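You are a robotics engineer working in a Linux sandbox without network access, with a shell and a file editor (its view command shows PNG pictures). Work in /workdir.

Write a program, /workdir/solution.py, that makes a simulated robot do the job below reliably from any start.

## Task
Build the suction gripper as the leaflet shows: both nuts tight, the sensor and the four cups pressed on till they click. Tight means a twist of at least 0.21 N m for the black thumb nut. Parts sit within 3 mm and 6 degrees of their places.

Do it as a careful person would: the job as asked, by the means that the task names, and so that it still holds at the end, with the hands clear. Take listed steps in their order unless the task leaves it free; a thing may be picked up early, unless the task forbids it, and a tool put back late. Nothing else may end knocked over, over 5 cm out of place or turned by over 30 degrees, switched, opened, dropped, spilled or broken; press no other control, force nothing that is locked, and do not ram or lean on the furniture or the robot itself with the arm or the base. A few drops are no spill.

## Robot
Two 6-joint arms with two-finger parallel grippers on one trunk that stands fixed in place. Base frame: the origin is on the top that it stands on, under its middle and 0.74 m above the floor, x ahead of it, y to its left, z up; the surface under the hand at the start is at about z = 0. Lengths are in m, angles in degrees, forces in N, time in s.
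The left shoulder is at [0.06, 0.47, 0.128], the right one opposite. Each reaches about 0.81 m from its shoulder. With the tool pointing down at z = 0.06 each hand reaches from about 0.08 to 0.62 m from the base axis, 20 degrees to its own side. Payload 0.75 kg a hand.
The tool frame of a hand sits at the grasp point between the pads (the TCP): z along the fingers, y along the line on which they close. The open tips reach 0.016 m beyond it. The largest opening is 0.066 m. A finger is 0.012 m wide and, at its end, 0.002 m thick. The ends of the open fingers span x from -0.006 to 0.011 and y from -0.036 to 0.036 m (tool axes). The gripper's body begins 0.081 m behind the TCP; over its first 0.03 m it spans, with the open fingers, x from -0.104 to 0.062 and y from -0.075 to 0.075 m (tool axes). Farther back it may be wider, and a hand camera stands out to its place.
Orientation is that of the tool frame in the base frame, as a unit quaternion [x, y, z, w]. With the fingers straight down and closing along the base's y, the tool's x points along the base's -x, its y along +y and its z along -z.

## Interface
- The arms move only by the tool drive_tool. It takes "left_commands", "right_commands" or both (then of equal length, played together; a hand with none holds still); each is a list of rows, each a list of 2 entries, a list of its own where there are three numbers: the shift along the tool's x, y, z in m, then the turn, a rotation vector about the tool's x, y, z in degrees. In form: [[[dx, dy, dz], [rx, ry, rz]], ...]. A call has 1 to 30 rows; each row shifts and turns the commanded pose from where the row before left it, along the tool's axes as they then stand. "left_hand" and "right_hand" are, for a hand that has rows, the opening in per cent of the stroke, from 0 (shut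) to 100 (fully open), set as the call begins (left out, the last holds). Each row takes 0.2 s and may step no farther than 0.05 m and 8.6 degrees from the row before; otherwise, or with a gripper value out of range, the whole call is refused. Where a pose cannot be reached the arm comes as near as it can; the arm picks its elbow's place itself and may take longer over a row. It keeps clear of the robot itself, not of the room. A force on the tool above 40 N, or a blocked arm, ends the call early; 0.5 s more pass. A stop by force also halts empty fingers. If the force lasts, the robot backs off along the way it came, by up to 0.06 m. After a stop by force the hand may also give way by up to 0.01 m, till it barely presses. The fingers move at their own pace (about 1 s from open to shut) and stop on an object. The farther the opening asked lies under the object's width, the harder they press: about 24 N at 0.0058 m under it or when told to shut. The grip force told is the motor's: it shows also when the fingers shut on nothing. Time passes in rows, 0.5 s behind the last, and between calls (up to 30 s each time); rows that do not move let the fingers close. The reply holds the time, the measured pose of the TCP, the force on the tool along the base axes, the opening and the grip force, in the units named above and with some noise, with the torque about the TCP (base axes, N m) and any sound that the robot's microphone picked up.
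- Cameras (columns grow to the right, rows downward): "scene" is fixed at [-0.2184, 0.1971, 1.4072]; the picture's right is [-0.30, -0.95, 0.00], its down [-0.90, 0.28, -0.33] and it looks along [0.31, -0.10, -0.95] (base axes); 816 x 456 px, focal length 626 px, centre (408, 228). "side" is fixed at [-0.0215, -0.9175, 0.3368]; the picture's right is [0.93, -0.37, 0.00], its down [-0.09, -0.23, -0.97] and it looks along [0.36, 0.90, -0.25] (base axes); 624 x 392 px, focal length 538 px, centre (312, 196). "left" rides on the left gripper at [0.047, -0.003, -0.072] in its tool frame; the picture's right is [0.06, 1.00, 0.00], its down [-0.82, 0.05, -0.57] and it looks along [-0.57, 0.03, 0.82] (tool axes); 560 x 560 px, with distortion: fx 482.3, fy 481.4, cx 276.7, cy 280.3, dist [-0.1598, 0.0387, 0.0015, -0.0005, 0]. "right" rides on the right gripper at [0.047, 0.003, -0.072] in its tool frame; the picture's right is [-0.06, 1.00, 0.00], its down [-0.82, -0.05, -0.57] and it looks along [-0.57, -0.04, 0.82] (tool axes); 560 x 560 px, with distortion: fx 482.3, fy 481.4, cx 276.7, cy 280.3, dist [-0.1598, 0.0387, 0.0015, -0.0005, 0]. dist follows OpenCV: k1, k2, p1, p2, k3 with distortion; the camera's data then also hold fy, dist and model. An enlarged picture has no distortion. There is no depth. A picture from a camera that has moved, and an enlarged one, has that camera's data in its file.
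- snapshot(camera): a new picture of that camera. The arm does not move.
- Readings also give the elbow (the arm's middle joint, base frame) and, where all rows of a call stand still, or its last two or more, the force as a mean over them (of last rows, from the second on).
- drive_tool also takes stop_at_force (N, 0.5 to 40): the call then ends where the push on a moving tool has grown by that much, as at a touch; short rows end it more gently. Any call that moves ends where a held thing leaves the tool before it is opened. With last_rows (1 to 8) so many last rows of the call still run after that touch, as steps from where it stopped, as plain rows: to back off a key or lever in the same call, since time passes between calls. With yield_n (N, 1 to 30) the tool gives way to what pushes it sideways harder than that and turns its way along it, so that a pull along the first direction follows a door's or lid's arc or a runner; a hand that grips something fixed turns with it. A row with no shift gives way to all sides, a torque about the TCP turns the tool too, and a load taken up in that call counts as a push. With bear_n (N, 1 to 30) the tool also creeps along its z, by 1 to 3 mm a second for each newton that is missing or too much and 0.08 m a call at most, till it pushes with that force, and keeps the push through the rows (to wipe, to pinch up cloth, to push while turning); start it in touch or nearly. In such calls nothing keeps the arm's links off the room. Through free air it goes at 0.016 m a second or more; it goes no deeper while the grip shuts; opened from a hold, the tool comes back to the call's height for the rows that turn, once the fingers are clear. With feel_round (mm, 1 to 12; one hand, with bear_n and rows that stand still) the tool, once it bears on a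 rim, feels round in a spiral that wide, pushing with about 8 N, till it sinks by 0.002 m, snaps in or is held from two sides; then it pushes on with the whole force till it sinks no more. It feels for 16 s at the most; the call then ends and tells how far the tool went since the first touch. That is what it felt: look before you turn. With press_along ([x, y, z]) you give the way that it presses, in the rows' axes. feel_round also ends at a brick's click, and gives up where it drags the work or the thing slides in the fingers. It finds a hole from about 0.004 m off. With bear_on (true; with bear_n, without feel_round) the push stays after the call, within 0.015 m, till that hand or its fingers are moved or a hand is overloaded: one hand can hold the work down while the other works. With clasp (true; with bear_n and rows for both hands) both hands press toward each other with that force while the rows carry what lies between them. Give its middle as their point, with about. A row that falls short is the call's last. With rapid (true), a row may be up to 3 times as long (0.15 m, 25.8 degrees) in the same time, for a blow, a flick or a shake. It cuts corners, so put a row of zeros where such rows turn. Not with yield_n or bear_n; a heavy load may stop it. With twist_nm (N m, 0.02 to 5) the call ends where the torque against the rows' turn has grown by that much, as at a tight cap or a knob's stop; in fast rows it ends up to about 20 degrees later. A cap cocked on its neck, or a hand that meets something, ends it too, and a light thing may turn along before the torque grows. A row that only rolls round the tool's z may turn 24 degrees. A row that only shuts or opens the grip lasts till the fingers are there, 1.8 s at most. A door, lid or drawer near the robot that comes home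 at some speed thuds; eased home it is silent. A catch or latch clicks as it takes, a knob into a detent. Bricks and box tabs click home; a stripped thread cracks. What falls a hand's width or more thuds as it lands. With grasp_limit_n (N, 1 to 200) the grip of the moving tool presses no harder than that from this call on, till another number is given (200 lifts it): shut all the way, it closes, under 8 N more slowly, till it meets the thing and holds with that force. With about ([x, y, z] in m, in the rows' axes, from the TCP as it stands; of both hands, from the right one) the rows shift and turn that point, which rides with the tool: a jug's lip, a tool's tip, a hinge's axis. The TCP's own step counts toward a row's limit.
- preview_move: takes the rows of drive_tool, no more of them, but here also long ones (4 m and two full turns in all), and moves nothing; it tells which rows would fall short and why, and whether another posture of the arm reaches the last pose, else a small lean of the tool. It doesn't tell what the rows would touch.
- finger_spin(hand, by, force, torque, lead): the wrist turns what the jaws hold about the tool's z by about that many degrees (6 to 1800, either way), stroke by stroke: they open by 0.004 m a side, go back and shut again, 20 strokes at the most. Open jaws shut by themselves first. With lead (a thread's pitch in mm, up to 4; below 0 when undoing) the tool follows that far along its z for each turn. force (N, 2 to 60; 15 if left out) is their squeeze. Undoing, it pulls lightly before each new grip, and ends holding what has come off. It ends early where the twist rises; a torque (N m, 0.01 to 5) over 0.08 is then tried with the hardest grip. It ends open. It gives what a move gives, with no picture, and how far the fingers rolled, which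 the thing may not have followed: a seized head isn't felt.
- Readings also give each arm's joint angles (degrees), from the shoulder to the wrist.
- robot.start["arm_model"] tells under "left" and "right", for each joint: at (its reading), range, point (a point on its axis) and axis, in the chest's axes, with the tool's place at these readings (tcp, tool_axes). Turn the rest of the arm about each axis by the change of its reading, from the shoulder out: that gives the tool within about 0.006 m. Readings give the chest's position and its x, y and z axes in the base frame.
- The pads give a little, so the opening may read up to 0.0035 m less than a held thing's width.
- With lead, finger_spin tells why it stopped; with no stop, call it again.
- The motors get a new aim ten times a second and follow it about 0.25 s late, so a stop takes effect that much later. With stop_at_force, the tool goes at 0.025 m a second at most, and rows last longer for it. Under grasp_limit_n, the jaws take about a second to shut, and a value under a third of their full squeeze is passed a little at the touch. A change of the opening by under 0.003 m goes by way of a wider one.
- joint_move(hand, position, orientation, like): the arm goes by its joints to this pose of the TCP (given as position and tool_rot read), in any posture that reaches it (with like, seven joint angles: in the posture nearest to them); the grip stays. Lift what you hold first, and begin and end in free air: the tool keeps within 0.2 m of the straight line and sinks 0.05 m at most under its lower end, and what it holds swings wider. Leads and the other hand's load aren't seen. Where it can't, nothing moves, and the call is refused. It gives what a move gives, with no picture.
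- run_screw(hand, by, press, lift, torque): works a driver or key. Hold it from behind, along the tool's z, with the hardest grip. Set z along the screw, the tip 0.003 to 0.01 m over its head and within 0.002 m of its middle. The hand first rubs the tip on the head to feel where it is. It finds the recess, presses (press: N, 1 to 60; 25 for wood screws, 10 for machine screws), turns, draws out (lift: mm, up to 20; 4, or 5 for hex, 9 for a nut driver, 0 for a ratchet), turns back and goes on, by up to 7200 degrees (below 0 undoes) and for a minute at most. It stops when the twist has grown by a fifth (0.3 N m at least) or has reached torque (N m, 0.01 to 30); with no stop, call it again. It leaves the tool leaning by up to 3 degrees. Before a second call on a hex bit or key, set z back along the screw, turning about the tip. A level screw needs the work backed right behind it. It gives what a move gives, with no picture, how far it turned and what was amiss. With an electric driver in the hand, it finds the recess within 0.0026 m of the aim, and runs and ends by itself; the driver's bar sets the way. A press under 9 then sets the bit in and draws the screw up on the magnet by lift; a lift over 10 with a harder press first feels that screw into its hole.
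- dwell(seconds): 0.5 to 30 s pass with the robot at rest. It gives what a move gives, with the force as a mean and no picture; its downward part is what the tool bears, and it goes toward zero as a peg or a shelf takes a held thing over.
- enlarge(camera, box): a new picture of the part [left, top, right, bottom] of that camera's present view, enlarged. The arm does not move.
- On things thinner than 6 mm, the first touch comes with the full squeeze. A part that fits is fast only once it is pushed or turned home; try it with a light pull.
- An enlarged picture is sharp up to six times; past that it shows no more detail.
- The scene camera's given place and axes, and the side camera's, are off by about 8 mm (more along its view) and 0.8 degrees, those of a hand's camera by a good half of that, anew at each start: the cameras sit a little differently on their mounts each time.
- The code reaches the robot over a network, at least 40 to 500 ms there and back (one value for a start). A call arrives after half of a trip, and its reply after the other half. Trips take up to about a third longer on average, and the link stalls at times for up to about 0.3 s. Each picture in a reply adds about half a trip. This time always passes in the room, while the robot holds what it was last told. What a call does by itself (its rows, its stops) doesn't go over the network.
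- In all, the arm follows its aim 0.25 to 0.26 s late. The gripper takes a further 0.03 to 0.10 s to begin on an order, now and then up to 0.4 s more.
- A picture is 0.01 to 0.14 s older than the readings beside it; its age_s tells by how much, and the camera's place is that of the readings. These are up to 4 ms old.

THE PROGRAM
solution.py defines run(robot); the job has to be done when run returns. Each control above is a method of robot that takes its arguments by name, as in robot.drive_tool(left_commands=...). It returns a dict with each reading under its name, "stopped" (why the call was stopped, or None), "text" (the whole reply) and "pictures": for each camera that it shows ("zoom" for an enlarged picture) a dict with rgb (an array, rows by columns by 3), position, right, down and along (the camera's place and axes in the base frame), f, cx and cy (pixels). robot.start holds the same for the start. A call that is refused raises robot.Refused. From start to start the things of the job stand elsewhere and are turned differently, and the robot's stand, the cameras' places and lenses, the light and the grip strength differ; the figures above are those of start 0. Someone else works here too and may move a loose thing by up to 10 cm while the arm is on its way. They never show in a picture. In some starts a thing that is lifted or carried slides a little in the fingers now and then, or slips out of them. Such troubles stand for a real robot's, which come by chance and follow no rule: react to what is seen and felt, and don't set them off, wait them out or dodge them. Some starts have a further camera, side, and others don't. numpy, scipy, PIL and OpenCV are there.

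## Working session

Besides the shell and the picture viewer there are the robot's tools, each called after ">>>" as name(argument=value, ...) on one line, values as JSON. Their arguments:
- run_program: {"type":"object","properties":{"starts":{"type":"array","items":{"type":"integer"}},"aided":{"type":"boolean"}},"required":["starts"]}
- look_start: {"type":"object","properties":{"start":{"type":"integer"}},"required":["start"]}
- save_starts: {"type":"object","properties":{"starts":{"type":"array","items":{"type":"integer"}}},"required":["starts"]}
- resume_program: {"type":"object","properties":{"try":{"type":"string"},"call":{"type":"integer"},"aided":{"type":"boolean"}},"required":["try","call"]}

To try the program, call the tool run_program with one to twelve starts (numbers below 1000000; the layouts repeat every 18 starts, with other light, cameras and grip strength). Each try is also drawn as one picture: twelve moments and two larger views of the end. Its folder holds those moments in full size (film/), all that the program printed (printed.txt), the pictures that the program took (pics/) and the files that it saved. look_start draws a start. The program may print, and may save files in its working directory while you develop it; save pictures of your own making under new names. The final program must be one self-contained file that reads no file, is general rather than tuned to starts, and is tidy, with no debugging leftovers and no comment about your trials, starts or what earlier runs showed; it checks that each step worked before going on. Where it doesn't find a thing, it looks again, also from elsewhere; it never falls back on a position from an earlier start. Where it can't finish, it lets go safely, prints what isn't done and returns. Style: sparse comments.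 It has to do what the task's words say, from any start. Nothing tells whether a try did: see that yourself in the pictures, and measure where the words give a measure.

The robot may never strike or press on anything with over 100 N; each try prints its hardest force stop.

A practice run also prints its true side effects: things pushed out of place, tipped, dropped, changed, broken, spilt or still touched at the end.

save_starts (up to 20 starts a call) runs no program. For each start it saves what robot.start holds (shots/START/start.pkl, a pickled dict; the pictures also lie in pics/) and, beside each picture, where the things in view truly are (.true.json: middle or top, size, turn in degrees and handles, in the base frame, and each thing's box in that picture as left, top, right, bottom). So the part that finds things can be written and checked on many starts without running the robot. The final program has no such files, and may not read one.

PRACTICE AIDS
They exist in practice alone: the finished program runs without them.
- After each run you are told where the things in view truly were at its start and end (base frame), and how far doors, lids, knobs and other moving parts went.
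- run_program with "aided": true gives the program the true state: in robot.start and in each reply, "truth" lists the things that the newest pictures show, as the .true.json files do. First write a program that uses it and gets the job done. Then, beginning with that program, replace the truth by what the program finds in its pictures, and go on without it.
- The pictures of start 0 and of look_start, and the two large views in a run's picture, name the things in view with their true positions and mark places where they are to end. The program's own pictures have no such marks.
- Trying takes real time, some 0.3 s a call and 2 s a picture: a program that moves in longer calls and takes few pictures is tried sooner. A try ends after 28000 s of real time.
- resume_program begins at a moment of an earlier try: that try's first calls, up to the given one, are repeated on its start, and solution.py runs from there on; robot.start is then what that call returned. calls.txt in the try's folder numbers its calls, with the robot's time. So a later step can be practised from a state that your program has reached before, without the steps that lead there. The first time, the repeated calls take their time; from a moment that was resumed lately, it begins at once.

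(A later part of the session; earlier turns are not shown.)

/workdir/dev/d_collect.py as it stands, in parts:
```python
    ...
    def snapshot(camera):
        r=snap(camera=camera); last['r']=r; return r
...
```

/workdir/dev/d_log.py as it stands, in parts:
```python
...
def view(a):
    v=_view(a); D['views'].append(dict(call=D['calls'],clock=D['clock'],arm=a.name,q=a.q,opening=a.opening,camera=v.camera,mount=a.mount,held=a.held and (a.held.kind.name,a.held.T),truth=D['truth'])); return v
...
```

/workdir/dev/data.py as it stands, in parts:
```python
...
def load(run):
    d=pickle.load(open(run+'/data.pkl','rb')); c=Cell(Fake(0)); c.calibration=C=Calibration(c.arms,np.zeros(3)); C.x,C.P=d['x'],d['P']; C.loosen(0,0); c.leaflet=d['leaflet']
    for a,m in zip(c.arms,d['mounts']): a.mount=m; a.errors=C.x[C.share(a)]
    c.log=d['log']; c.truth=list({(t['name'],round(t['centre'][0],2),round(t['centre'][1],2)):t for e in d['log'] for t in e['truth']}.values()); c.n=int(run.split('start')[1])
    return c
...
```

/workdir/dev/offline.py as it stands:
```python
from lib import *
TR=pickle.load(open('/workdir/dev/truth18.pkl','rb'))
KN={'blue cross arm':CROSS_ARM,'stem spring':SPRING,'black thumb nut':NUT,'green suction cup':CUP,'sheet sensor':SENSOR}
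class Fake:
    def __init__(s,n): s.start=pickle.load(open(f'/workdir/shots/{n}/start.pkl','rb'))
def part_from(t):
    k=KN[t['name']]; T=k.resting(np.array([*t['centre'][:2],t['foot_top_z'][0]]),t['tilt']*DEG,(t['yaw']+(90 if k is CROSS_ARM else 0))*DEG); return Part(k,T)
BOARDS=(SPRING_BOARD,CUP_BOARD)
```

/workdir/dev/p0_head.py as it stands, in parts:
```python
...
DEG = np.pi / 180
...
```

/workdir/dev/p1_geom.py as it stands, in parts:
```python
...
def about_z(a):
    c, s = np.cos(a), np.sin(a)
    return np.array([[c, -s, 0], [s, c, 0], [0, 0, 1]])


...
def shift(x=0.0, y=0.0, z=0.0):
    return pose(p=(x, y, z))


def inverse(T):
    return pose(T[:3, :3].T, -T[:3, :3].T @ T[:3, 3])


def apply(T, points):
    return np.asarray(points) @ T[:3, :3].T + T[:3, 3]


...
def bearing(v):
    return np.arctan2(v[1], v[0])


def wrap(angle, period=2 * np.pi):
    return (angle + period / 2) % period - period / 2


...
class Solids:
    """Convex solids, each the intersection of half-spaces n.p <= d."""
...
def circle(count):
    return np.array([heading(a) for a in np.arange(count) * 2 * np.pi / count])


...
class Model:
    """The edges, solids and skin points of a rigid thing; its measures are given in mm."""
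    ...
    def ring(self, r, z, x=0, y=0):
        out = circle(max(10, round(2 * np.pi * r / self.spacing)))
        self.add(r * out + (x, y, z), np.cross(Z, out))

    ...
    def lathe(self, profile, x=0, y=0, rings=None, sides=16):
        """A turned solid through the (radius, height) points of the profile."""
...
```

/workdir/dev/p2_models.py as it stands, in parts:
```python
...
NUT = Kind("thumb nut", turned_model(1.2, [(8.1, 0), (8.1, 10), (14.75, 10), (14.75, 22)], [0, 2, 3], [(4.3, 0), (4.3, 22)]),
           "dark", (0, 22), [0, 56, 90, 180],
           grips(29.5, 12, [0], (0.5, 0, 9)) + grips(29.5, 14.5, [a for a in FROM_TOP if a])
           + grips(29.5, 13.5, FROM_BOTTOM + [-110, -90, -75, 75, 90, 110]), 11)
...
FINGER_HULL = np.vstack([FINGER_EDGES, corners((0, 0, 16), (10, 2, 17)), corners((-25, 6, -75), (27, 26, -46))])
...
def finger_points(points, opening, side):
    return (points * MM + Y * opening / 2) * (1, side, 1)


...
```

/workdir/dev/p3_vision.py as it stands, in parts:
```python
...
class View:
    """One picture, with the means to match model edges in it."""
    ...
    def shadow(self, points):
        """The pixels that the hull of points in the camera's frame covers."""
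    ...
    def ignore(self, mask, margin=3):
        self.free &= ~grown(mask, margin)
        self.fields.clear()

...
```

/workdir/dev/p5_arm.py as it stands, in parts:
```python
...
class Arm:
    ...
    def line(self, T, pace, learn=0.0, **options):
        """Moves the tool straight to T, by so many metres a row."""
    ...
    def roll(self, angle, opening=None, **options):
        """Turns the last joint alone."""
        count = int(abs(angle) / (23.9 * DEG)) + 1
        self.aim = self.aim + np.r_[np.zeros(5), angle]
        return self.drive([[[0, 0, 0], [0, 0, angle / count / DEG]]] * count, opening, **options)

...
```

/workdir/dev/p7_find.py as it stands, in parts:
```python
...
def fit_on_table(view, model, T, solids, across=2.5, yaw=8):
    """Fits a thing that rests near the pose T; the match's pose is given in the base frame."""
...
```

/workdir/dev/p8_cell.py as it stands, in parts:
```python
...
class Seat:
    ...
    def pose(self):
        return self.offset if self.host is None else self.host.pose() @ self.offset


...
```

View /workdir/runs/018_start5/film.png

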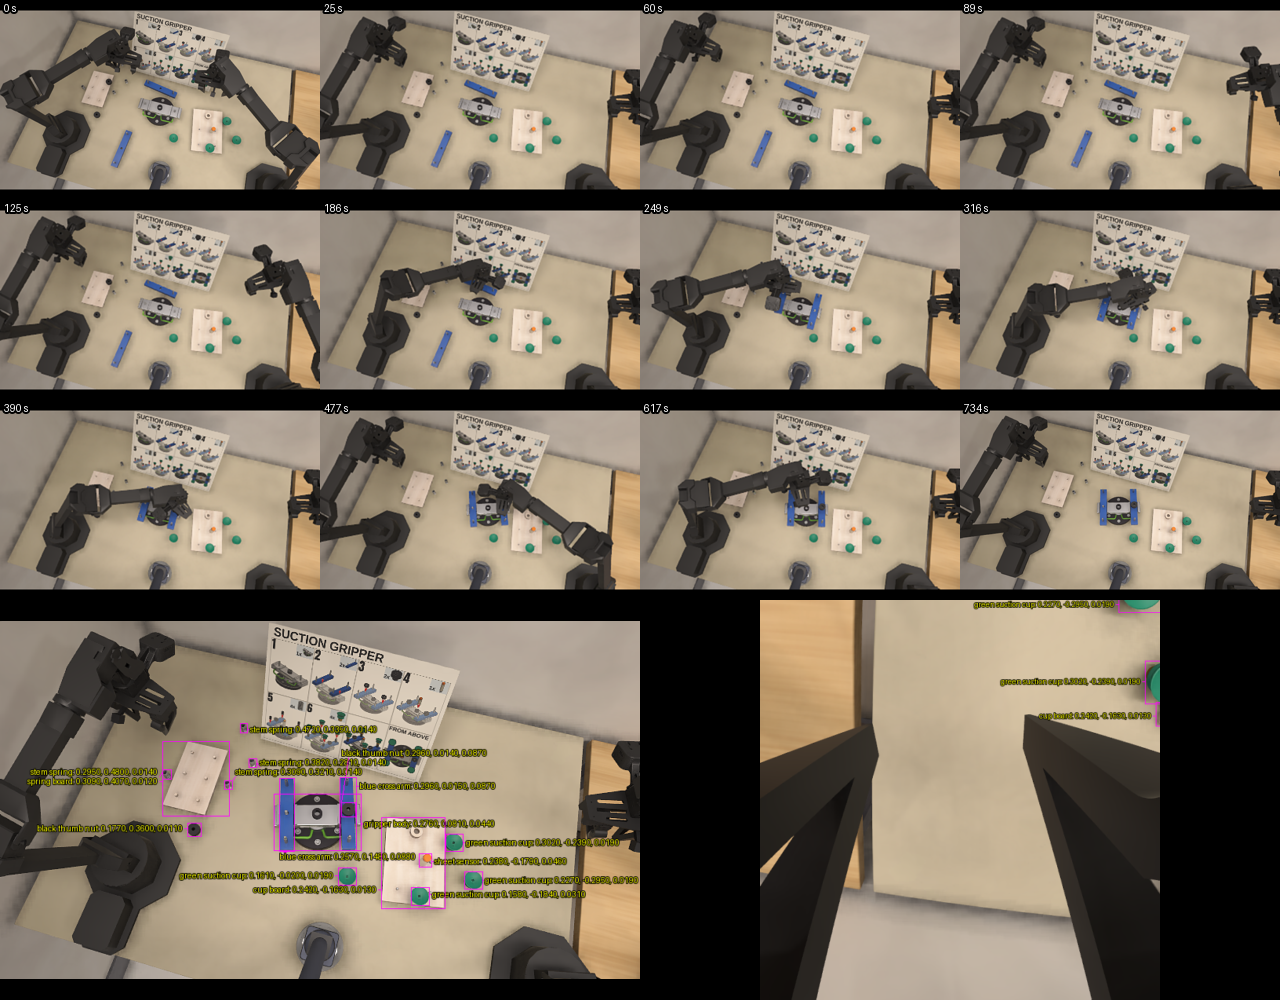

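```bash
cd /workdir/runs; sed -n 200,232p 018_start5/calls.txt | tr '\n' ';'; cd ../dev; cat sh.py; ls ../runs/018_start5/pics/*.png | sed 's/.*\///' | tr '\n' ' '; python3 sh.py 018_start5 4 380 '19*_left.png' '2[0-6]*.png'; ls -t ../pics | head -2
```

```text
200 400.0 s drive_tool;201 401.0 s drive_tool;202 404.1 s drive_tool;203 404.2 s snapshot;204 405.7 s drive_tool;205 410.9 s drive_tool;206 411.8 s drive_tool;207 415.0 s drive_tool;208 415.0 s snapshot;209 415.9 s drive_tool;210 418.7 s drive_tool;211 419.4 s drive_tool;212 424.9 s drive_tool;213 424.9 s snapshot;214 428.2 s drive_tool;215 429.4 s drive_tool;216 429.4 s snapshot;217 434.7 s drive_tool;218 434.8 s snapshot;219 439.1 s drive_tool;220 445.7 s drive_tool;221 449.6 s drive_tool;222 449.7 s snapshot;223 451.2 s drive_tool;224 452.6 s drive_tool;225 453.4 s drive_tool;226 454.1 s drive_tool;227 455.5 s drive_tool;228 459.1 s drive_tool;229 460.0 s drive_tool;230 463.1 s drive_tool;231 463.2 s snapshot;232 464.1 s drive_tool;import sys,glob,cv2
from util import sheet
# sh.py run cols size pattern...
run,cols,size=sys.argv[1],int(sys.argv[2]),int(sys.argv[3]); fs=[f for p in sys.argv[4:] for f in sorted(glob.glob(f'/workdir/runs/{run}/{p}'))]
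ims=[]
for f in fs:
    im=cv2.imread(f)[:,:,::-1]; im=cv2.resize(im,(size,size*im.shape[0]//im.shape[1]),interpolation=cv2.INTER_AREA).copy(); cv2.putText(im,f.split('/')[-1][:-4],(3,14),0,0.5,(255,255,255),1); ims.append(im)
h=max(i.shape[0] for i in ims); ims=[cv2.copyMakeBorder(i,0,h-i.shape[0],0,0,0) for i in ims]
sheet(ims,'a',min(cols,len(ims)))
000_left.png 000_right.png 000_scene.png 000_side.png 003_scene.png 006_left.png 008_left.png 011_left.png 015_right.png 018_right.png 020_right.png 023_right.png 025_right.png 028_right.png 032_left.png 034_left.png 037_left.png 041_left.png 044_left.png 048_right.png 051_right.png 053_right.png 056_right.png 059_left.png 062_left.png 066_right.png 068_right.png 071_right.png 073_right.png 076_right.png 081_left.png 084_left.png 094_left.png 096_left.png 101_left.png 119_left.png 122_left.png 124_left.png 134_left.png 138_left.png 141_left.png 151_left.png 155_left.png 157_left.png 159_left.png 162_left.png 164_left.png 170_left.png 173_left.png 176_left.png 188_left.png 190_left.png 208_left.png 217_left.png 223_left.png 230_left.png 236_left.png 242_left.png 247_left.png 250_scene.png 252_left.png 256_right.png 266_right.png 274_right.png 314_left.png 319_right.png 331_right.png 349_left.png 353_right.png 369_right.png 384_left.png 388_right.png 400_right.png 407_left.png 411_right.png 426_right.png 433_left.png 437_right.png 456_right.png a.png
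b.pngTraceback (most recent call last):
  File "/workdir/dev/sh.py", line 8, in <module>
    h=max(i.shape[0] for i in ims); ims=[cv2.copyMakeBorder(i,0,h-i.shape[0],0,0,0) for i in ims]
ValueError: max() iterable argument is empty
```

```bash
cd /workdir/dev; python3 sh.py 018_start5 4 380 'pics/23[06]*.png' 'pics/2[4-7]*.png'
```

```text
(no output)
```

View /workdir/pics/a.png

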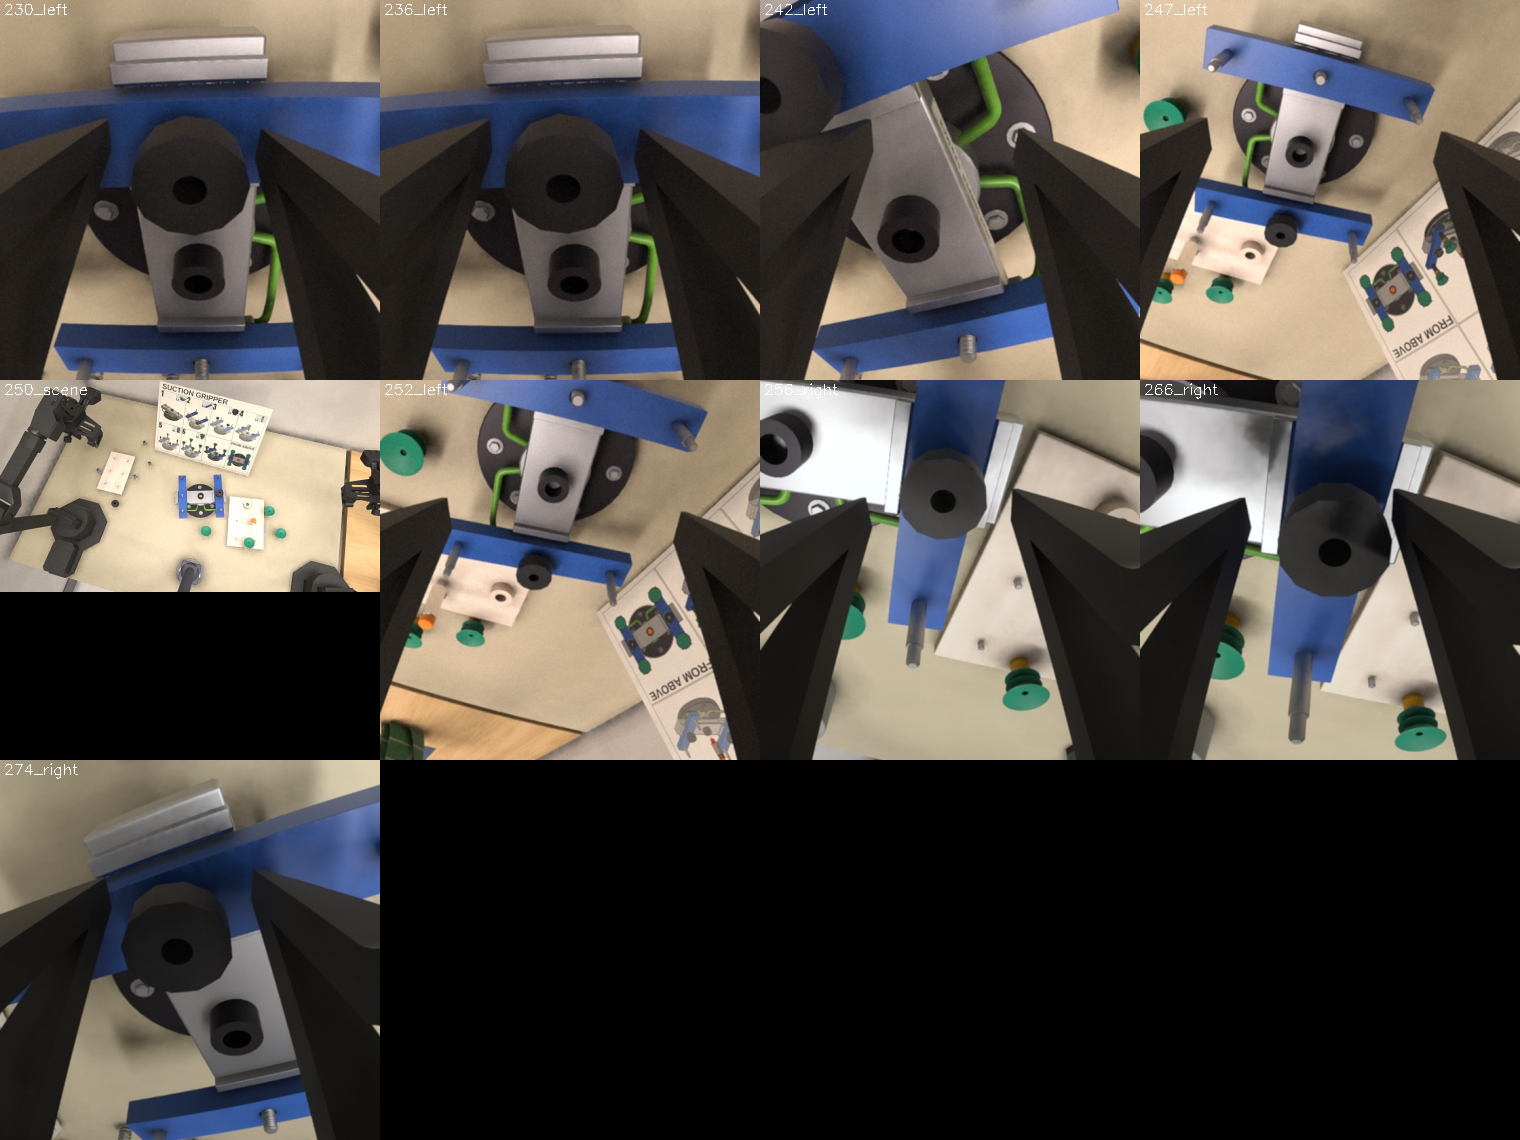

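```bash
cd /workdir/dev; python3 -c "
import pickle,numpy as np
np.set_printoptions(suppress=True,precision=1,linewidth=200)
for s in (5,6,8):
  V=pickle.load(open(f'/workdir/runs/018_start{s}/views.pkl','rb'))
  for v in V:
    if 330<v['clock']<(480 if s<8 else 560) and v['clock']>(330 if s<8 else 420):
        b=[t for t in v['truth'] if 'body' in t['name']]; n=[t for t in v['truth'] if 'nut' in t['name'] and t['centre'][2]>0.06]
        print(s,v['call'],v['clock'],v['arm'],np.degrees(v['q']),round(v['opening']*1e3,1),b and (np.array(b[0]['centre'])*1e3,b[0]['yaw']),n and (np.array(n[0]['centre'])*1e3,n[0]['yaw']))
"; python3 -c "
import pickle
s=pickle.load(open('/workdir/shots/0/start.pkl','rb'))
for j in s['arm_model']['left']['joints'] if 'joints' in s['arm_model']['left'] else s['arm_model']['left'].items(): print(j)
"
```

```text
5 158 337.8 left [-61.1   8.1  76.7   0.   95.2   0.1] 65.7 (array([275.,  75.,  44.]), -90.0) (array([274.,   5.,  94.]), -131.0)
5 160 344.2 left [ -65.2   32.2   62.6   -0.1   85.1 -149.5] 41.8 (array([275.,  75.,  44.]), -90.0) (array([274.,   5.,  94.]), -131.0)
5 177 363.5 left [ -65.5   33.3   66.1    0.3   80.2 -149.6] 41.4 (array([275.,  75.,  44.]), -90.0) (array([274.,   5.,  93.]), -66.0)
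5 185 374.6 left [ -65.5   33.7   65.5    0.5   80.5 -149.4] 42.2 (array([275.,  75.,  44.]), -90.0) (array([274.,   5.,  92.]), -9.0)
5 191 384.3 left [ -65.5   33.4   65.5    0.9   80.6 -149.6] 42.2 (array([275.,  75.,  44.]), -90.0) (array([274.,   5.,  91.]), 48.0)
5 197 394.3 left [ -65.5   33.7   65.1    0.9   80.2 -149.5] 42.6 (array([275.,  74.,  44.]), -90.0) (array([275.,   4.,  90.]), 123.0)
5 203 404.1 left [ -65.5   33.6   65.4    0.7   80.2 -149.6] 41.8 (array([275.,  74.,  44.]), -90.0) (array([275.,   4.,  89.]), -178.0)
5 208 415.0 left [ -66.8   34.1   64.9   -0.1   79.4 -149.1] 41.0 (array([281.,  33.,  44.]), -73.0) (array([301., -34.,  88.]), -99.0)
5 213 424.9 left [-61.2   7.9  76.8   0.1  95.4  -0. ] 65.7 (array([281.,  33.,  44.]), -73.0) (array([301., -34.,  88.]), -101.0)
5 218 434.7 left [-62.3   7.2  80.7   0.1  84.8   0.1] 65.7 (array([281.,  33.,  44.]), -73.0) (array([301., -34.,  88.]), -101.0)
5 222 449.6 right [  61.2   27.8   68.4    3.6   79.6 -149.9] 42.2 (array([281.,  33.,  44.]), -73.0) (array([301., -34.,  88.]), -101.0)
5 231 463.1 right [  61.4   28.9   72.6    3.5   73.1 -149.3] 42.6 (array([282.,  34.,  44.]), -73.0) (array([302., -32.,  87.]), -18.0)
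5 239 470.6 right [ 60.7  28.9  72.9   3.3  74.1 -30.9] 42.2 (array([283.,  39.,  44.]), -71.0) (array([306., -27.,  87.]), -129.0)
6 148 336.2 left [ -67.    32.1   62.7   -1.7   84.6 -149.9] 42.0 (array([257.,  71.,  44.]), -87.0) (array([260.,   1.,  94.]), 146.0)
6 156 348.9 left [ -66.7   32.9   66.7   -1.5   79.6 -148.8] 42.5 (array([257.,  71.,  44.]), -87.0) (array([260.,   2.,  94.]), -144.0)
6 163 359.6 left [ -66.6   33.4   66.    -1.7   80.4 -149.1] 41.8 (array([257.,  71.,  44.]), -87.0) (array([260.,   2.,  93.]), -82.0)
6 169 369.6 left [ -66.5   33.9   64.7   -1.8   81.4 -149.2] 42.5 (array([257.,  71.,  44.]), -87.0) (array([260.,   1.,  92.]), -9.0)
6 176 380.4 left [ -66.7   33.8   64.8   -1.3   81.5 -148.9] 42.0 (array([257.,  71.,  44.]), -87.0) (array([260.,   1.,  90.]), 49.0)
6 182 390.4 left [ -66.7   34.2   64.9   -1.3   81.  -148.9] 42.5 (array([257.,  71.,  44.]), -87.0) (array([260.,   1.,  89.]), 123.0)
6 188 400.6 left [ -66.7   34.2   65.1   -1.5   80.9 -148.7] 41.8 (array([257.,  71.,  44.]), -87.0) (array([260.,   1.,  88.]), -177.0)
6 196 412.3 left [ -66.6   34.2   65.3   -1.6   80.3 -148.9] 42.5 (array([257.,  70.,  44.]), -87.0) (array([260.,   0.,  87.]), -99.0)
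6 204 421.2 left [-66.6  34.7  64.3  -2.2  82.5 -30.4] 42.5 (array([258.,  71.,  44.]), -85.0) (array([264.,   2.,  87.]), 125.0)
6 236 459.8 left [-64.3   5.9  78.5  -0.8  92.7   1.9] 66.0 (array([256.,  71.,  44.]), -87.0) (array([260.,   1.,  87.]), 107.0)
6 238 466.3 left [ -67.2   30.7   62.7   -1.8   83.9 -151.3] 41.8 (array([256.,  71.,  44.]), -87.0) (array([260.,   1.,  87.]), 107.0)
6 249 479.1 left [-67.3  31.7  68.2  -1.3  77.5 -31.7] 42.2 (array([255.,  73.,  44.]), -87.0) (array([259.,   3.,  87.]), 106.0)
8 177 420.8 right [61.2  5.1 82.4  0.5 92.7 -1.3] 65.9 (array([263., -91.,  44.]), -1.0) (array([193., -90.,  94.]), 169.0)
8 179 427.4 right [  70.7   10.8   95.6    0.3   73.8 -149.9] 42.0 (array([263., -91.,  44.]), -1.0) (array([193., -90.,  94.]), 169.0)
8 188 440.9 right [  70.9   13.1   98.2   -0.1   69.  -149.5] 41.6 (array([263., -91.,  44.]), -1.0) (array([193., -90.,  94.]), -132.0)
8 194 451.1 right [  71.    12.6   98.3   -0.1   68.8 -149.7] 42.4 (array([263., -90.,  44.]), -1.0) (array([193., -89.,  93.]), -54.0)
8 200 461.3 right [  71.    12.9   98.3   -0.4   69.  -149.6] 42.2 (array([263., -90.,  44.]), -1.0) (array([193., -89.,  91.]), 7.0)
8 205 470.4 right [  71.    13.1   98.4   -0.5   68.7 -149.5] 42.4 (array([263., -90.,  44.]), -1.0) (array([193., -89.,  90.]), 81.0)
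8 211 480.4 right [  71.1   13.    98.5   -0.4   68.8 -149.6] 42.4 (array([263., -90.,  44.]), -1.0) (array([193., -89.,  89.]), 142.0)
8 218 491.1 right [  71.1   13.2   98.4   -0.4   68.4 -149.6] 42.4 (array([263., -90.,  44.]), -1.0) (array([193., -89.,  88.]), -144.0)
8 226 502.6 right [  71.2   13.3   98.4   -0.7   68.6 -149.8] 41.8 (array([263., -90.,  44.]), -1.0) (array([193., -89.,  87.]), -89.0)
8 231 509.1 right [ 71.2  13.5  98.4  -0.8  69.3 -31. ] 42.6 (array([264., -89.,  44.]), -2.0) (array([194., -87.,  87.]), 131.0)
8 248 530.4 right [61.   4.3 81.6  0.5 92.4 -2.7] 65.9 (array([264., -89.,  44.]), -2.0) (array([194., -86.,  87.]), 127.0)
8 250 537.3 right [  70.9   10.3   95.     0.2   73.6 -150.8] 42.0 (array([264., -89.,  44.]), -2.0) (array([194., -86.,  87.]), 127.0)
8 258 547.6 right [ 70.3  12.9  98.6  -0.6  68.  -30.8] 41.8 (array([259., -83.,  44.]), -9.0) (array([190., -72.,  87.]), 120.0)
8 263 554.5 right [61.1  4.6 81.2  1.1 93.2 -1.1] 65.7 (array([259., -83.,  44.]), -9.0) (array([190., -72.,  87.]), 120.0)
('at', [49.89, 5.96, 0.0, 75.67, 0.01, 99.12, 49.74])
('range', [[-175.0, 175.0], [-104.0, 70.0], [0.0, 0.0], [2.0, 178.0], [-175.0, 175.0], [-105.0, 126.0], [-175.0, 175.0]])
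('point', [[0.06, 0.47, -0.048], [0.06, 0.47, 0.0], [0.06, 0.47, 0.0], [0.1182, 0.4009, 0.2922], [0.2457, 0.2496, 0.3214], [0.3094, 0.1739, 0.3359], [0.3085, 0.1749, 0.2312]])
('axis', [[0.0, 0.0, -1.0], [0.7648, 0.6443, 0.0], [0.0, 0.0, 0.0], [0.7648, 0.6443, 0.0], [-0.6374, 0.7566, -0.1456], [0.7648, 0.6443, -0.0002], [0.0086, -0.0099, 0.9999]])
('slides', [False, False, False, False, False, False, False])
('tcp', [0.3078, 0.1759, 0.1362])
('tool_axes', [[-1.0, 0.0018, 0.0078], [0.0019, 0.9999, 0.0099], [-0.0078, 0.0099, -0.9999]])
```

```bash
cd /workdir; cat > solution.py <<'E'
def run(robot):
    s=robot.start
    print(s['text'][:900])
    r=robot.drive_tool(left_commands=[[[0,0,0],[0,0,299.7/13]]]*13,twist_nm=0.15)
    print(r['text'][:1200])
    r=robot.snapshot(camera='left')
    print([(t['name'],t['centre'],t['yaw']) for t in r['truth'] if 'nut' in t['name'] or 'body' in t['name']])
E
```

```text
(no output)
```

>>> resume_program(try="018_start5", call=204, aided=true)

```text
start 5: the program ran to its end; ended at 411 s after 2 calls; force stops 0; side effects: sg nut0 is still touched; picture: runs/019_start5/film.png
truly, at the start (base frame, m): gripper body middle [0.275, 0.075, 0.044], turned -90.0 degrees; blue cross arm middle [0.059, 0.196, 0.028], turned 85.0 degrees; blue cross arm middle [0.389, 0.103, 0.028], turned 170.0 degrees; stem spring middle [0.382, 0.281, 0.014], turned -135.0 degrees; stem spring middle [0.295, 0.48, 0.014], turned 30.0 degrees; stem spring middle [0.309, 0.321, 0.014], turned -83.0 degrees; stem spring middle [0.472, 0.335, 0.014], turned -11.0 degrees; black thumb nut middle [0.351, 0.36, 0.023], turned -176.0 degrees; black thumb nut middle [0.177, 0.36, 0.011], turned 58.0 degrees; green suction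 cup middle [0.302, -0.239, 0.019], turned 154.0 degrees; green suction cup middle [0.161, -0.02, 0.019], turned 129.0 degrees; green suction cup middle [0.158, -0.184, 0.031], turned 126.0 degrees; green suction cup middle [0.227, -0.295, 0.019], turned -164.0 degrees; sheet sensor middle [0.238, -0.179, 0.046], turned -113.0 degrees; cup board middle [0.242, -0.163, 0.013], turned -81.0 degrees; spring board middle [0.309, 0.407, 0.012], turned -89.0 degrees
truly, at the end (base frame, m): gripper body middle [0.268, 0.074, 0.044], turned -94.0 degrees; blue cross arm middle [0.274, 0.143, 0.088], turned -95.0 degrees; blue cross arm middle [0.262, 0.005, 0.088], turned -94.0 degrees; stem spring middle [0.382, 0.281, 0.014], turned -135.0 degrees; stem spring middle [0.295, 0.48, 0.014], turned 30.0 degrees; stem spring middle [0.309, 0.321, 0.014], turned -83.0 degrees; stem spring middle [0.472, 0.335, 0.014], turned -11.0 degrees; black thumb nut middle [0.262, 0.004, 0.088], turned -66.0 degrees; black thumb nut middle [0.177, 0.36, 0.011], turned 58.0 degrees; green suction cup middle [0.302, -0.239, 0.019], turned 154.0 degrees; green suction cup middle [0.161, -0.02, 0.019], turned 129.0 degrees; green suction cup middle [0.158, -0.184, 0.031], turned 126.0 degrees; green suction cup middle [0.227, -0.295, 0.019], turned -164.0 degrees; sheet sensor middle [0.238, -0.179, 0.046], turned -113.0 degrees; cup board middle [0.242, -0.163, 0.013], turned -81.0 degrees; leaflet middle [0.545, 0.071, 0.133], turned -92.0 degrees
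clock: 405.7
left_position: [0.2749, 0.0032, 0.0973]
left_tool_rot: [-0.67, 0.742, -0.006, 0.004]
left_force: [-4.3, 9.9, 0.1]
left_mean force: [-3.85, 8.36, -0.2]
left_torque: [-0.23, -0.16, 0.0]
left_opening: 0.0289
left_finger_force: 6.9
left_joint angles: [65.5, 33.7, 0.0, 65.4, -0.6, 80.3, 149.7]
left_elbow: [0.1499, 0.273, 0.345]
right_position: [0.299, -0.4204, 0.2909]
right_tool_rot: [-0.105, 0.994, -0.003, -0.002]
right_force: [0.2, 0.3, 0.5]
right_mean force: [0.68, 0.22, 0.21]
right_torque: [0.0, -0.02, 0.0]
right_opening: 0.0661
right_finger_force: 0.0
right_joint angles: [11.9, -20.5, 0.0, 98.8, -0.3, 101.9, -0.3]
right_elbow: [0.0122, -0.4799, 0.43]
left joints allow a turn about the tool's z of: [320.0, -20.0]
chest position: [0.0001, 0.0, 0.128]
chest axes: [[1.0, 0.0, 0.0], [0.0, 1.0, 0.0], [0.0, 0.0, 1.0]]
clock: 410.5
left_position: [0.2741, -0.0025, 0.0962]
left_tool_rot: [0.955, -0.296, 0.012, 0.007]
left_force: [-0.5, -4.3, -0.4]
left_torque: [0.06, 0.01, 0.13]
left_opening: 0.0228
left_finger_force: 7.3
left_joint angles: [65.8, 34.0, 0.0, 65.1, -0.5, 79.4, -148.7]
left_elbow: [0.1489, 0.272, 0.343]
right_position: [0.2989, -0.4204, 0.2909]
right_tool_rot: [-0.105, 0.994, -0.003, -0.001]
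right_force: [0.5, 0.7, 0.2]
right_torque: [0.02, -0.01, 0.0]
right_opening: 0.0661
right_finger_force: 0.1
right_joint angles: [11.9, -20.5, 0.0, 98.8, -0.3, 101.9, -0.3]
right_elbow: [0.0122, -0.4799, 0.43]
left joints allow a turn about the tool's z of: [20.0, -320.0]
chest position: [0.0001, 0.0, 0.128]
chest axes: [[1.0, 0.0, 0.0], [0.0, 1.0, 0.0], [0.0, 0.0, 1.0]]
[('gripper body', [0.268, 0.074, 0.044], -94.0), ('black thumb nut', [0.262, 0.004, 0.088], -66.0), ('black thumb nut', [0.177, 0.36, 0.011], 58.0)]
```

```bash
cd /workdir; cat > solution.py <<'E'
import numpy as np
np.set_printoptions(suppress=True,precision=1,linewidth=200)
def run(robot):
    for i in range(13):
        r=robot.drive_tool(left_commands=[[[0,0,0],[0,0,299.7/13]]])
        s=robot.snapshot(camera='left'); n=[t for t in s['truth'] if 'nut' in t['name'] and t['centre'][2]>.05]
        print(r['left_joint angles'][6],np.array(r['left_position'])*1e3,r['left_force'],r['left_torque'][2],r['left_opening'],r['left_finger_force'],n and (n[0]['centre'],n[0]['yaw']))
E
```

```text
(no output)
```

>>> resume_program(try="018_start5", call=204, aided=true)

```text
start 5: the program ran to its end; ended at 417 s after 26 calls; force stops 0; side effects: sg nut0 is still touched; picture: runs/020_start5/film.png
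truly, at the start (base frame, m): gripper body middle [0.275, 0.075, 0.044], turned -90.0 degrees; blue cross arm middle [0.059, 0.196, 0.028], turned 85.0 degrees; blue cross arm middle [0.389, 0.103, 0.028], turned 170.0 degrees; stem spring middle [0.382, 0.281, 0.014], turned -135.0 degrees; stem spring middle [0.295, 0.48, 0.014], turned 30.0 degrees; stem spring middle [0.309, 0.321, 0.014], turned -83.0 degrees; stem spring middle [0.472, 0.335, 0.014], turned -11.0 degrees; black thumb nut middle [0.351, 0.36, 0.023], turned -176.0 degrees; black thumb nut middle [0.177, 0.36, 0.011], turned 58.0 degrees; green suction cup middle [0.302, -0.239, 0.019], turned 154.0 degrees; green suction cup middle [0.161, -0.02, 0.019], turned 129.0 degrees; green suction cup middle [0.158, -0.184, 0.031], turned 126.0 degrees; green suction cup middle [0.227, -0.295, 0.019], turned -164.0 degrees; sheet sensor middle [0.238, -0.179, 0.046], turned -113.0 degrees; cup board middle [0.242, -0.163, 0.013], turned -81.0 degrees; spring board middle [0.309, 0.407, 0.012], turned -89.0 degrees
truly, at the end (base frame, m): gripper body middle [0.275, 0.073, 0.044], turned -89.0 degrees; blue cross arm middle [0.274, 0.142, 0.088], turned -89.0 degrees; blue cross arm middle [0.276, 0.003, 0.088], turned -89.0 degrees; stem spring middle [0.382, 0.281, 0.014], turned -135.0 degrees; stem spring middle [0.295, 0.48, 0.014], turned 30.0 degrees; stem spring middle [0.309, 0.321, 0.014], turned -83.0 degrees; stem spring middle [0.472, 0.335, 0.014], turned -11.0 degrees; black thumb nut middle [0.276, 0.003, 0.088], turned -102.0 degrees; black thumb nut middle [0.177, 0.36, 0.011], turned 58.0 degrees; green suction cup middle [0.302, -0.239, 0.019], turned 154.0 degrees; green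 suction cup middle [0.161, -0.02, 0.019], turned 129.0 degrees; green suction cup middle [0.158, -0.184, 0.031], turned 126.0 degrees; green suction cup middle [0.227, -0.295, 0.019], turned -164.0 degrees; sheet sensor middle [0.238, -0.179, 0.046], turned -113.0 degrees; cup board middle [0.242, -0.163, 0.013], turned -81.0 degrees; leaflet middle [0.545, 0.071, 0.133], turned -92.0 degrees
127.5 [274.1   2.5  97. ] [-2.0, 2.4, 2.3] 0.02 0.0285 5.9 ([0.275, 0.004, 0.089], 164.0)
104.0 [272.1   1.9  97. ] [-5.9, 7.7, 1.9] 0.04 0.0274 7.5 ([0.275, 0.004, 0.089], 148.0)
81.5 [271.2   3.   97.1] [-6.7, 9.0, 5.2] 0.07 0.0274 7.9 ([0.275, 0.004, 0.089], 127.0)
58.0 [271.5   4.4  96.6] [-2.2, 3.9, 7.6] 0.1 0.0274 8.3 ([0.276, 0.003, 0.089], 104.0)
35.3 [273.1   4.9  96.3] [-2.6, 6.5, 5.0] 0.05 0.0274 8.3 ([0.276, 0.003, 0.089], 83.0)
12.2 [275.    5.1  95.7] [-1.0, 3.7, 6.1] 0.06 0.0277 8.8 ([0.276, 0.003, 0.089], 60.0)
-10.7 [275.8   5.3  95.6] [-5.1, 12.7, -0.4] 0.03 0.0274 8.0 ([0.276, 0.003, 0.089], 37.0)
-33.7 [276.9   5.4  95.5] [-3.3, 11.4, 0.2] 0.03 0.0274 7.3 ([0.276, 0.003, 0.089], 14.0)
-57.0 [277.4   5.   95.4] [-3.2, 9.8, 0.2] 0.05 0.0274 7.6 ([0.276, 0.003, 0.089], -9.0)
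-80.5 [278.2   4.4  95.5] [0.1, 4.1, 2.6] 0.05 0.0274 7.7 ([0.276, 0.003, 0.089], -33.0)
-103.0 [278.5   3.8  95.3] [0.1, 4.8, -0.1] 0.02 0.0274 8.1 ([0.276, 0.003, 0.089], -55.0)
-126.0 [278.5   3.1  95.2] [1.8, 0.1, -0.1] 0.02 0.0274 7.8 ([0.276, 0.003, 0.088], -78.0)
-149.2 [278.1   2.   95.2] [3.3, -5.0, 1.2] 0.02 0.0274 7.9 ([0.276, 0.003, 0.088], -102.0)
```

```bash
cd /workdir/dev; cat lib.py data.py | head -80; cat > t_knob.py <<'E'
from lib import *
import pickle,glob,json
from PIL import Image
def knob_model():
    m = Model(1.2)
    m.lathe([(15, 10), (15, 22)], rings=[], sides=12)
    m.ring(4.3, 22)
    rim = 15 * circle(24)[1::2]
    for (a, b), z in itertools.product(zip(rim, np.roll(rim, 1, 0)), (10, 22)):
        m.line(a + z * Z, b + z * Z)
    return m
KNOB=knob_model()
for s in (5,6,8):
    V=pickle.load(open(f'/workdir/runs/018_start{s}/views.pkl','rb'))
    fs=[f for f in sorted(glob.glob(f'/workdir/runs/018_start{s}/pics/*.png')) if f.endswith(('left.png','right.png')) and '/000_' not in f]
    assert len(fs)==len(V),(len(fs),len(V))
    for f,v in zip(fs,V):
        n=[t for t in v['truth'] if 'nut' in t['name'] and t['centre'][2]>0.06]
        if not n or v['held'] or not 0.038<v['opening']<0.045: continue
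        j=json.load(open(f[:-4]+'.json')); j=j.get('camera',j) if isinstance(j.get('camera'),dict) else j
        j['rgb']=np.array(Image.open(f).convert('RGB')); view=View(j); view.camera=v['camera']
        for side in (-1, 1):
            hull = apply(inverse(v['mount']), finger_points(FINGER_HULL, v['opening'], side))
            view.ignore(view.shadow(np.vstack([np.linspace(a, b, 12) for a, b in itertools.combinations(hull, 2)])))
        tool=v['camera']@inverse(v['mount']); p=apply(tool,(0,0,.011)); T=shift(p[0],p[1],n[0]['centre'][2]-.011)
        m=fit_on_table(view,NUT.model,T,Solids(),2.5,0.1)
        ms=[fit_on_table(view,KNOB,pose(about_z(a*DEG),m.T[:3,3]),Solids(),0.7,5) for a in (0,10,20)]
        k=max(ms,key=lambda m:m.score)
        print(s,v['clock'],f"{m.support:.2f}",[f"{x.support:.2f}" for x in ms],'phase err %.1f'%wrap(bearing(k.T[:3,0])/DEG-n[0]['yaw'],30),'rel tool %.0f'%wrap((bearing(k.T[:3,0])-bearing(tool[:3,0]))/DEG,30),((k.T-m.T)[:3,3]*1e3).round(1),round(k.T[2,3]*1e3+11,1),n[0]['centre'][2])
E
python3 t_knob.py
```

```text
import os
os.environ['OMP_NUM_THREADS']='1'; os.environ['OPENBLAS_NUM_THREADS']='1'
import glob,pickle,time,sys,json
for _f in sorted(glob.glob('/workdir/dev/p[0-9]_*.py')): exec(compile(open(_f).read(),_f,'exec'))
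cv2.setNumThreads(1)
from util import sheet,crop,plot
np.set_printoptions(suppress=True,linewidth=200,precision=2)
def draw(v,items,scale=1,img=None,col=(255,0,0),blockers=None):
    img=cv2.resize(v.rgb,None,fx=scale,fy=scale,interpolation=cv2.INTER_CUBIC) if img is None else img
    for model,T in items:
        P,t=v.visible(model,T,blockers)
        if len(P):
            for u in (v.project(apply(T,P))+0.5)*scale-0.5: cv2.circle(img,tuple(int(a) for a in (u*16).round()),12 if scale<2 else 16,col,-1,cv2.LINE_AA,4)
    return img
U6=np.repeat([MM,DEG],3)
from offline import *
RUNS=sorted(glob.glob('/workdir/runs/017_start*'))
def load(run):
    d=pickle.load(open(run+'/data.pkl','rb')); c=Cell(Fake(0)); c.calibration=C=Calibration(c.arms,np.zeros(3)); C.x,C.P=d['x'],d['P']; C.loosen(0,0); c.leaflet=d['leaflet']
    for a,m in zip(c.arms,d['mounts']): a.mount=m; a.errors=C.x[C.share(a)]
    c.log=d['log']; c.truth=list({(t['name'],round(t['centre'][0],2),round(t['centre'][1],2)):t for e in d['log'] for t in e['truth']}.values()); c.n=int(run.split('start')[1])
    return c
def view_of(c,e):
    a=c.arms[e['arm']=='right']; a.q,a.opening=e['q'],e['opening']; v=View(e['pic']); v.camera=a.camera(); a.mask_fingers(v); return a,v
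def true(c,name): return [t for t in c.truth if t['name']==name]
5 344.2 0.54 ['0.59', '0.59', '0.60'] phase err 14.5 rel tool 10 [ 0.1 -0.2  0.4] 94.8 0.094
5 363.5 0.45 ['0.47', '0.47', '0.47'] phase err 14.2 rel tool -15 [-0.  -0.1  0.2] 93.9 0.093
5 374.6 0.45 ['0.52', '0.52', '0.52'] phase err 13.8 rel tool 12 [ 0.2 -0.2  0.3] 93.0 0.092
5 384.3 0.44 ['0.53', '0.53', '0.53'] phase err 14.5 rel tool 9 [ 0.1 -0.1  0.2] 91.7 0.091
5 394.3 0.45 ['0.53', '0.53', '0.53'] phase err 14.9 rel tool -5 [-0.1  0.1  0.1] 90.8 0.09
5 404.1 0.44 ['0.52', '0.51', '0.52'] phase err 14.9 rel tool -6 [-0.1  0.   0.1] 89.9 0.089
5 415.0 0.16 ['0.16', '0.18', '0.17'] phase err -6.9 rel tool -7 [-0.1 -0.3  0.2] 92.8 0.088
5 449.6 0.52 ['0.59', '0.59', '0.59'] phase err 14.8 rel tool 3 [-0.   0.2  0.3] 87.9 0.088
5 463.1 0.47 ['0.57', '0.57', '0.56'] phase err -14.9 rel tool -3 [-0.  -0.   0.1] 87.0 0.087
5 470.6 0.47 ['0.50', '0.49', '0.49'] phase err -14.9 rel tool 5 [ 0.1 -0.1  0.3] 86.7 0.087
5 532.6 0.48 ['0.57', '0.56', '0.56'] phase err 15.0 rel tool -3 [0.1 0.1 0.3] 86.9 0.087
5 545.1 0.46 ['0.61', '0.61', '0.61'] phase err 14.9 rel tool -7 [-0.2 -0.1  0.2] 86.9 0.087
5 582.8 0.50 ['0.56', '0.56', '0.57'] phase err 13.7 rel tool -11 [0.  0.  0.2] 86.4 0.087
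5 597.6 0.08 ['0.09', '0.10', '0.09'] phase err 6.5 rel tool 10 [ 0.2  0.8 -0.3] 87.7 0.087
5 632.0 0.51 ['0.56', '0.56', '0.57'] phase err 14.8 rel tool -11 [-0.  -0.1  0.1] 86.4 0.087
5 644.0 0.07 ['0.07', '0.09', '0.07'] phase err 6.5 rel tool 8 [-0.2 -0.3 -0.3] 87.2 0.087
5 669.3 0.51 ['0.54', '0.54', '0.53'] phase err 14.6 rel tool -14 [0.1 0.  0.4] 86.4 0.087
5 684.6 0.08 ['0.07', '0.11', '0.09'] phase err 6.1 rel tool 10 [-0.1 -0.  -0.1] 86.2 0.087
5 710.5 0.52 ['0.59', '0.58', '0.59'] phase err 14.8 rel tool -11 [ 0.  -0.1  0.1] 86.5 0.087
5 727.9 0.07 ['0.06', '0.06', '0.07'] phase err 7.4 rel tool 14 [-0.   0.2  0.2] 87.2 0.087
6 336.2 0.61 ['0.60', '0.61', '0.60'] phase err -14.2 rel tool 15 [ 0.  -0.1  0.4] 95.2 0.094
6 348.9 0.47 ['0.53', '0.52', '0.53'] phase err -14.2 rel tool -4 [-0.1  0.1  0.1] 94.5 0.094
6 359.6 0.46 ['0.55', '0.55', '0.55'] phase err -13.4 rel tool -2 [-0.1  0.1  0. ] 93.5 0.093
6 369.6 0.48 ['0.62', '0.61', '0.60'] phase err -14.6 rel tool 10 [0.  0.  0.1] 92.5 0.092
6 380.4 0.47 ['0.60', '0.60', '0.58'] phase err -14.9 rel tool 8 [ 0.1 -0.   0.2] 91.5 0.09
6 390.4 0.50 ['0.53', '0.51', '0.52'] phase err -13.6 rel tool -7 [-0.1 -0.1  0.2] 90.6 0.089
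6 400.6 0.50 ['0.51', '0.53', '0.54'] phase err -14.3 rel tool -7 [-0.1 -0.1  0.2] 89.2 0.088
6 412.3 0.46 ['0.58', '0.58', '0.56'] phase err -13.7 rel tool 11 [0.1 0.  0.1] 88.4 0.087
6 421.2 0.50 ['0.54', '0.54', '0.54'] phase err -14.0 rel tool -7 [-0.1  0.2  0.3] 88.1 0.087
6 466.3 0.57 ['0.60', '0.60', '0.60'] phase err -14.0 rel tool 5 [ 0.  -0.   0.3] 87.7 0.087
6 479.1 0.51 ['0.62', '0.60', '0.62'] phase err -14.0 rel tool 4 [-0.1  0.2  0.4] 87.8 0.087
6 527.6 0.54 ['0.60', '0.59', '0.60'] phase err -14.4 rel tool 1 [-0.1 -0.1  0.4] 87.8 0.087
6 545.0 0.07 ['0.06', '0.10', '0.09'] phase err -9.6 rel tool 13 [-0.9 -0.3  0.1] 87.3 0.087
6 566.4 0.59 ['0.58', '0.57', '0.56'] phase err -12.6 rel tool 8 [-0.   0.2  0.3] 86.3 0.087
6 578.8 0.42 ['0.57', '0.57', '0.55'] phase err -14.5 rel tool 2 [-0.   0.   0.1] 86.4 0.087
6 622.8 0.45 ['0.54', '0.54', '0.53'] phase err -14.5 rel tool 2 [0.1 0.1 0.4] 86.7 0.087
6 637.0 0.45 ['0.58', '0.58', '0.58'] phase err -14.9 rel tool 1 [-0.   0.   0.1] 86.1 0.087
6 680.6 0.54 ['0.58', '0.58', '0.58'] phase err -14.3 rel tool 2 [-0.1 -0.   0.1] 86.3 0.087
6 693.9 0.07 ['0.08', '0.07', '0.07'] phase err -10.4 rel tool 1 [ 0.2 -0.1 -0.4] 86.4 0.087
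6 712.7 0.56 ['0.65', '0.63', '0.65'] phase err -14.5 rel tool 3 [0.1 0.1 0.2] 88.0 0.087
6 735.8 0.05 ['0.05', '0.05', '0.05'] phase err 7.8 rel tool -14 [ 0.1 -0.1  0.1] 86.7 0.087
8 427.4 0.53 ['0.59', '0.59', '0.59'] phase err 13.9 rel tool -7 [ 0.1 -0.   0.2] 94.4 0.094
8 440.9 0.50 ['0.57', '0.57', '0.57'] phase err 14.9 rel tool -7 [ 0.  -0.1  0.1] 93.5 0.094
8 451.1 0.52 ['0.54', '0.54', '0.54'] phase err 14.9 rel tool 11 [-0.   0.1  0.2] 92.5 0.093
8 461.3 0.53 ['0.55', '0.54', '0.55'] phase err -15.0 rel tool 12 [-0.   0.2  0.4] 91.4 0.091
8 470.4 0.44 ['0.56', '0.56', '0.56'] phase err -14.6 rel tool -4 [-0.1 -0.1  0.1] 90.4 0.09
8 480.4 0.45 ['0.56', '0.56', '0.56'] phase err -14.8 rel tool -3 [ 0.  -0.1  0.1] 89.6 0.089
8 491.1 0.52 ['0.53', '0.54', '0.54'] phase err 15.0 rel tool 11 [-0.   0.1  0.3] 88.5 0.088
8 502.6 0.47 ['0.55', '0.54', '0.54'] phase err -13.9 rel tool 6 [-0.  -0.   0.1] 87.5 0.087
8 509.1 0.42 ['0.43', '0.42', '0.42'] phase err -14.9 rel tool 14 [-0.  -0.1  0.3] 87.4 0.087
8 537.3 0.53 ['0.53', '0.52', '0.52'] phase err 14.3 rel tool 10 [-0.   0.1  0.3] 86.4 0.087
8 547.6 0.18 ['0.14', '0.15', '0.16'] phase err -11.7 rel tool 8 [-0.2  0.1 -0.1] 87.4 0.087
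8 561.0 0.49 ['0.53', '0.53', '0.53'] phase err -14.3 rel tool 5 [-0.1  0.2  0.3] 86.5 0.087
8 575.5 0.41 ['0.52', '0.53', '0.53'] phase err 14.9 rel tool 1 [0.  0.  0.1] 86.8 0.087
8 605.6 0.49 ['0.51', '0.52', '0.52'] phase err 14.6 rel tool 2 [0.  0.1 0.3] 86.6 0.087
8 623.1 0.14 ['0.14', '0.16', '0.15'] phase err -8.1 rel tool 1 [-0.   0.2  0. ] 85.5 0.087
8 636.9 0.48 ['0.54', '0.54', '0.54'] phase err 14.1 rel tool -8 [ 0.1 -0.   0.2] 86.8 0.087
8 647.9 0.43 ['0.45', '0.45', '0.45'] phase err 14.6 rel tool -11 [ 0.  -0.1  0.3] 86.9 0.087
8 693.9 0.49 ['0.51', '0.51', '0.50'] phase err -14.4 rel tool -9 [0.1 0.2 0.5] 86.5 0.087
8 708.7 0.48 ['0.50', '0.50', '0.36'] phase err -14.5 rel tool -9 [0.1 0.1 0.4] 86.5 0.087
```

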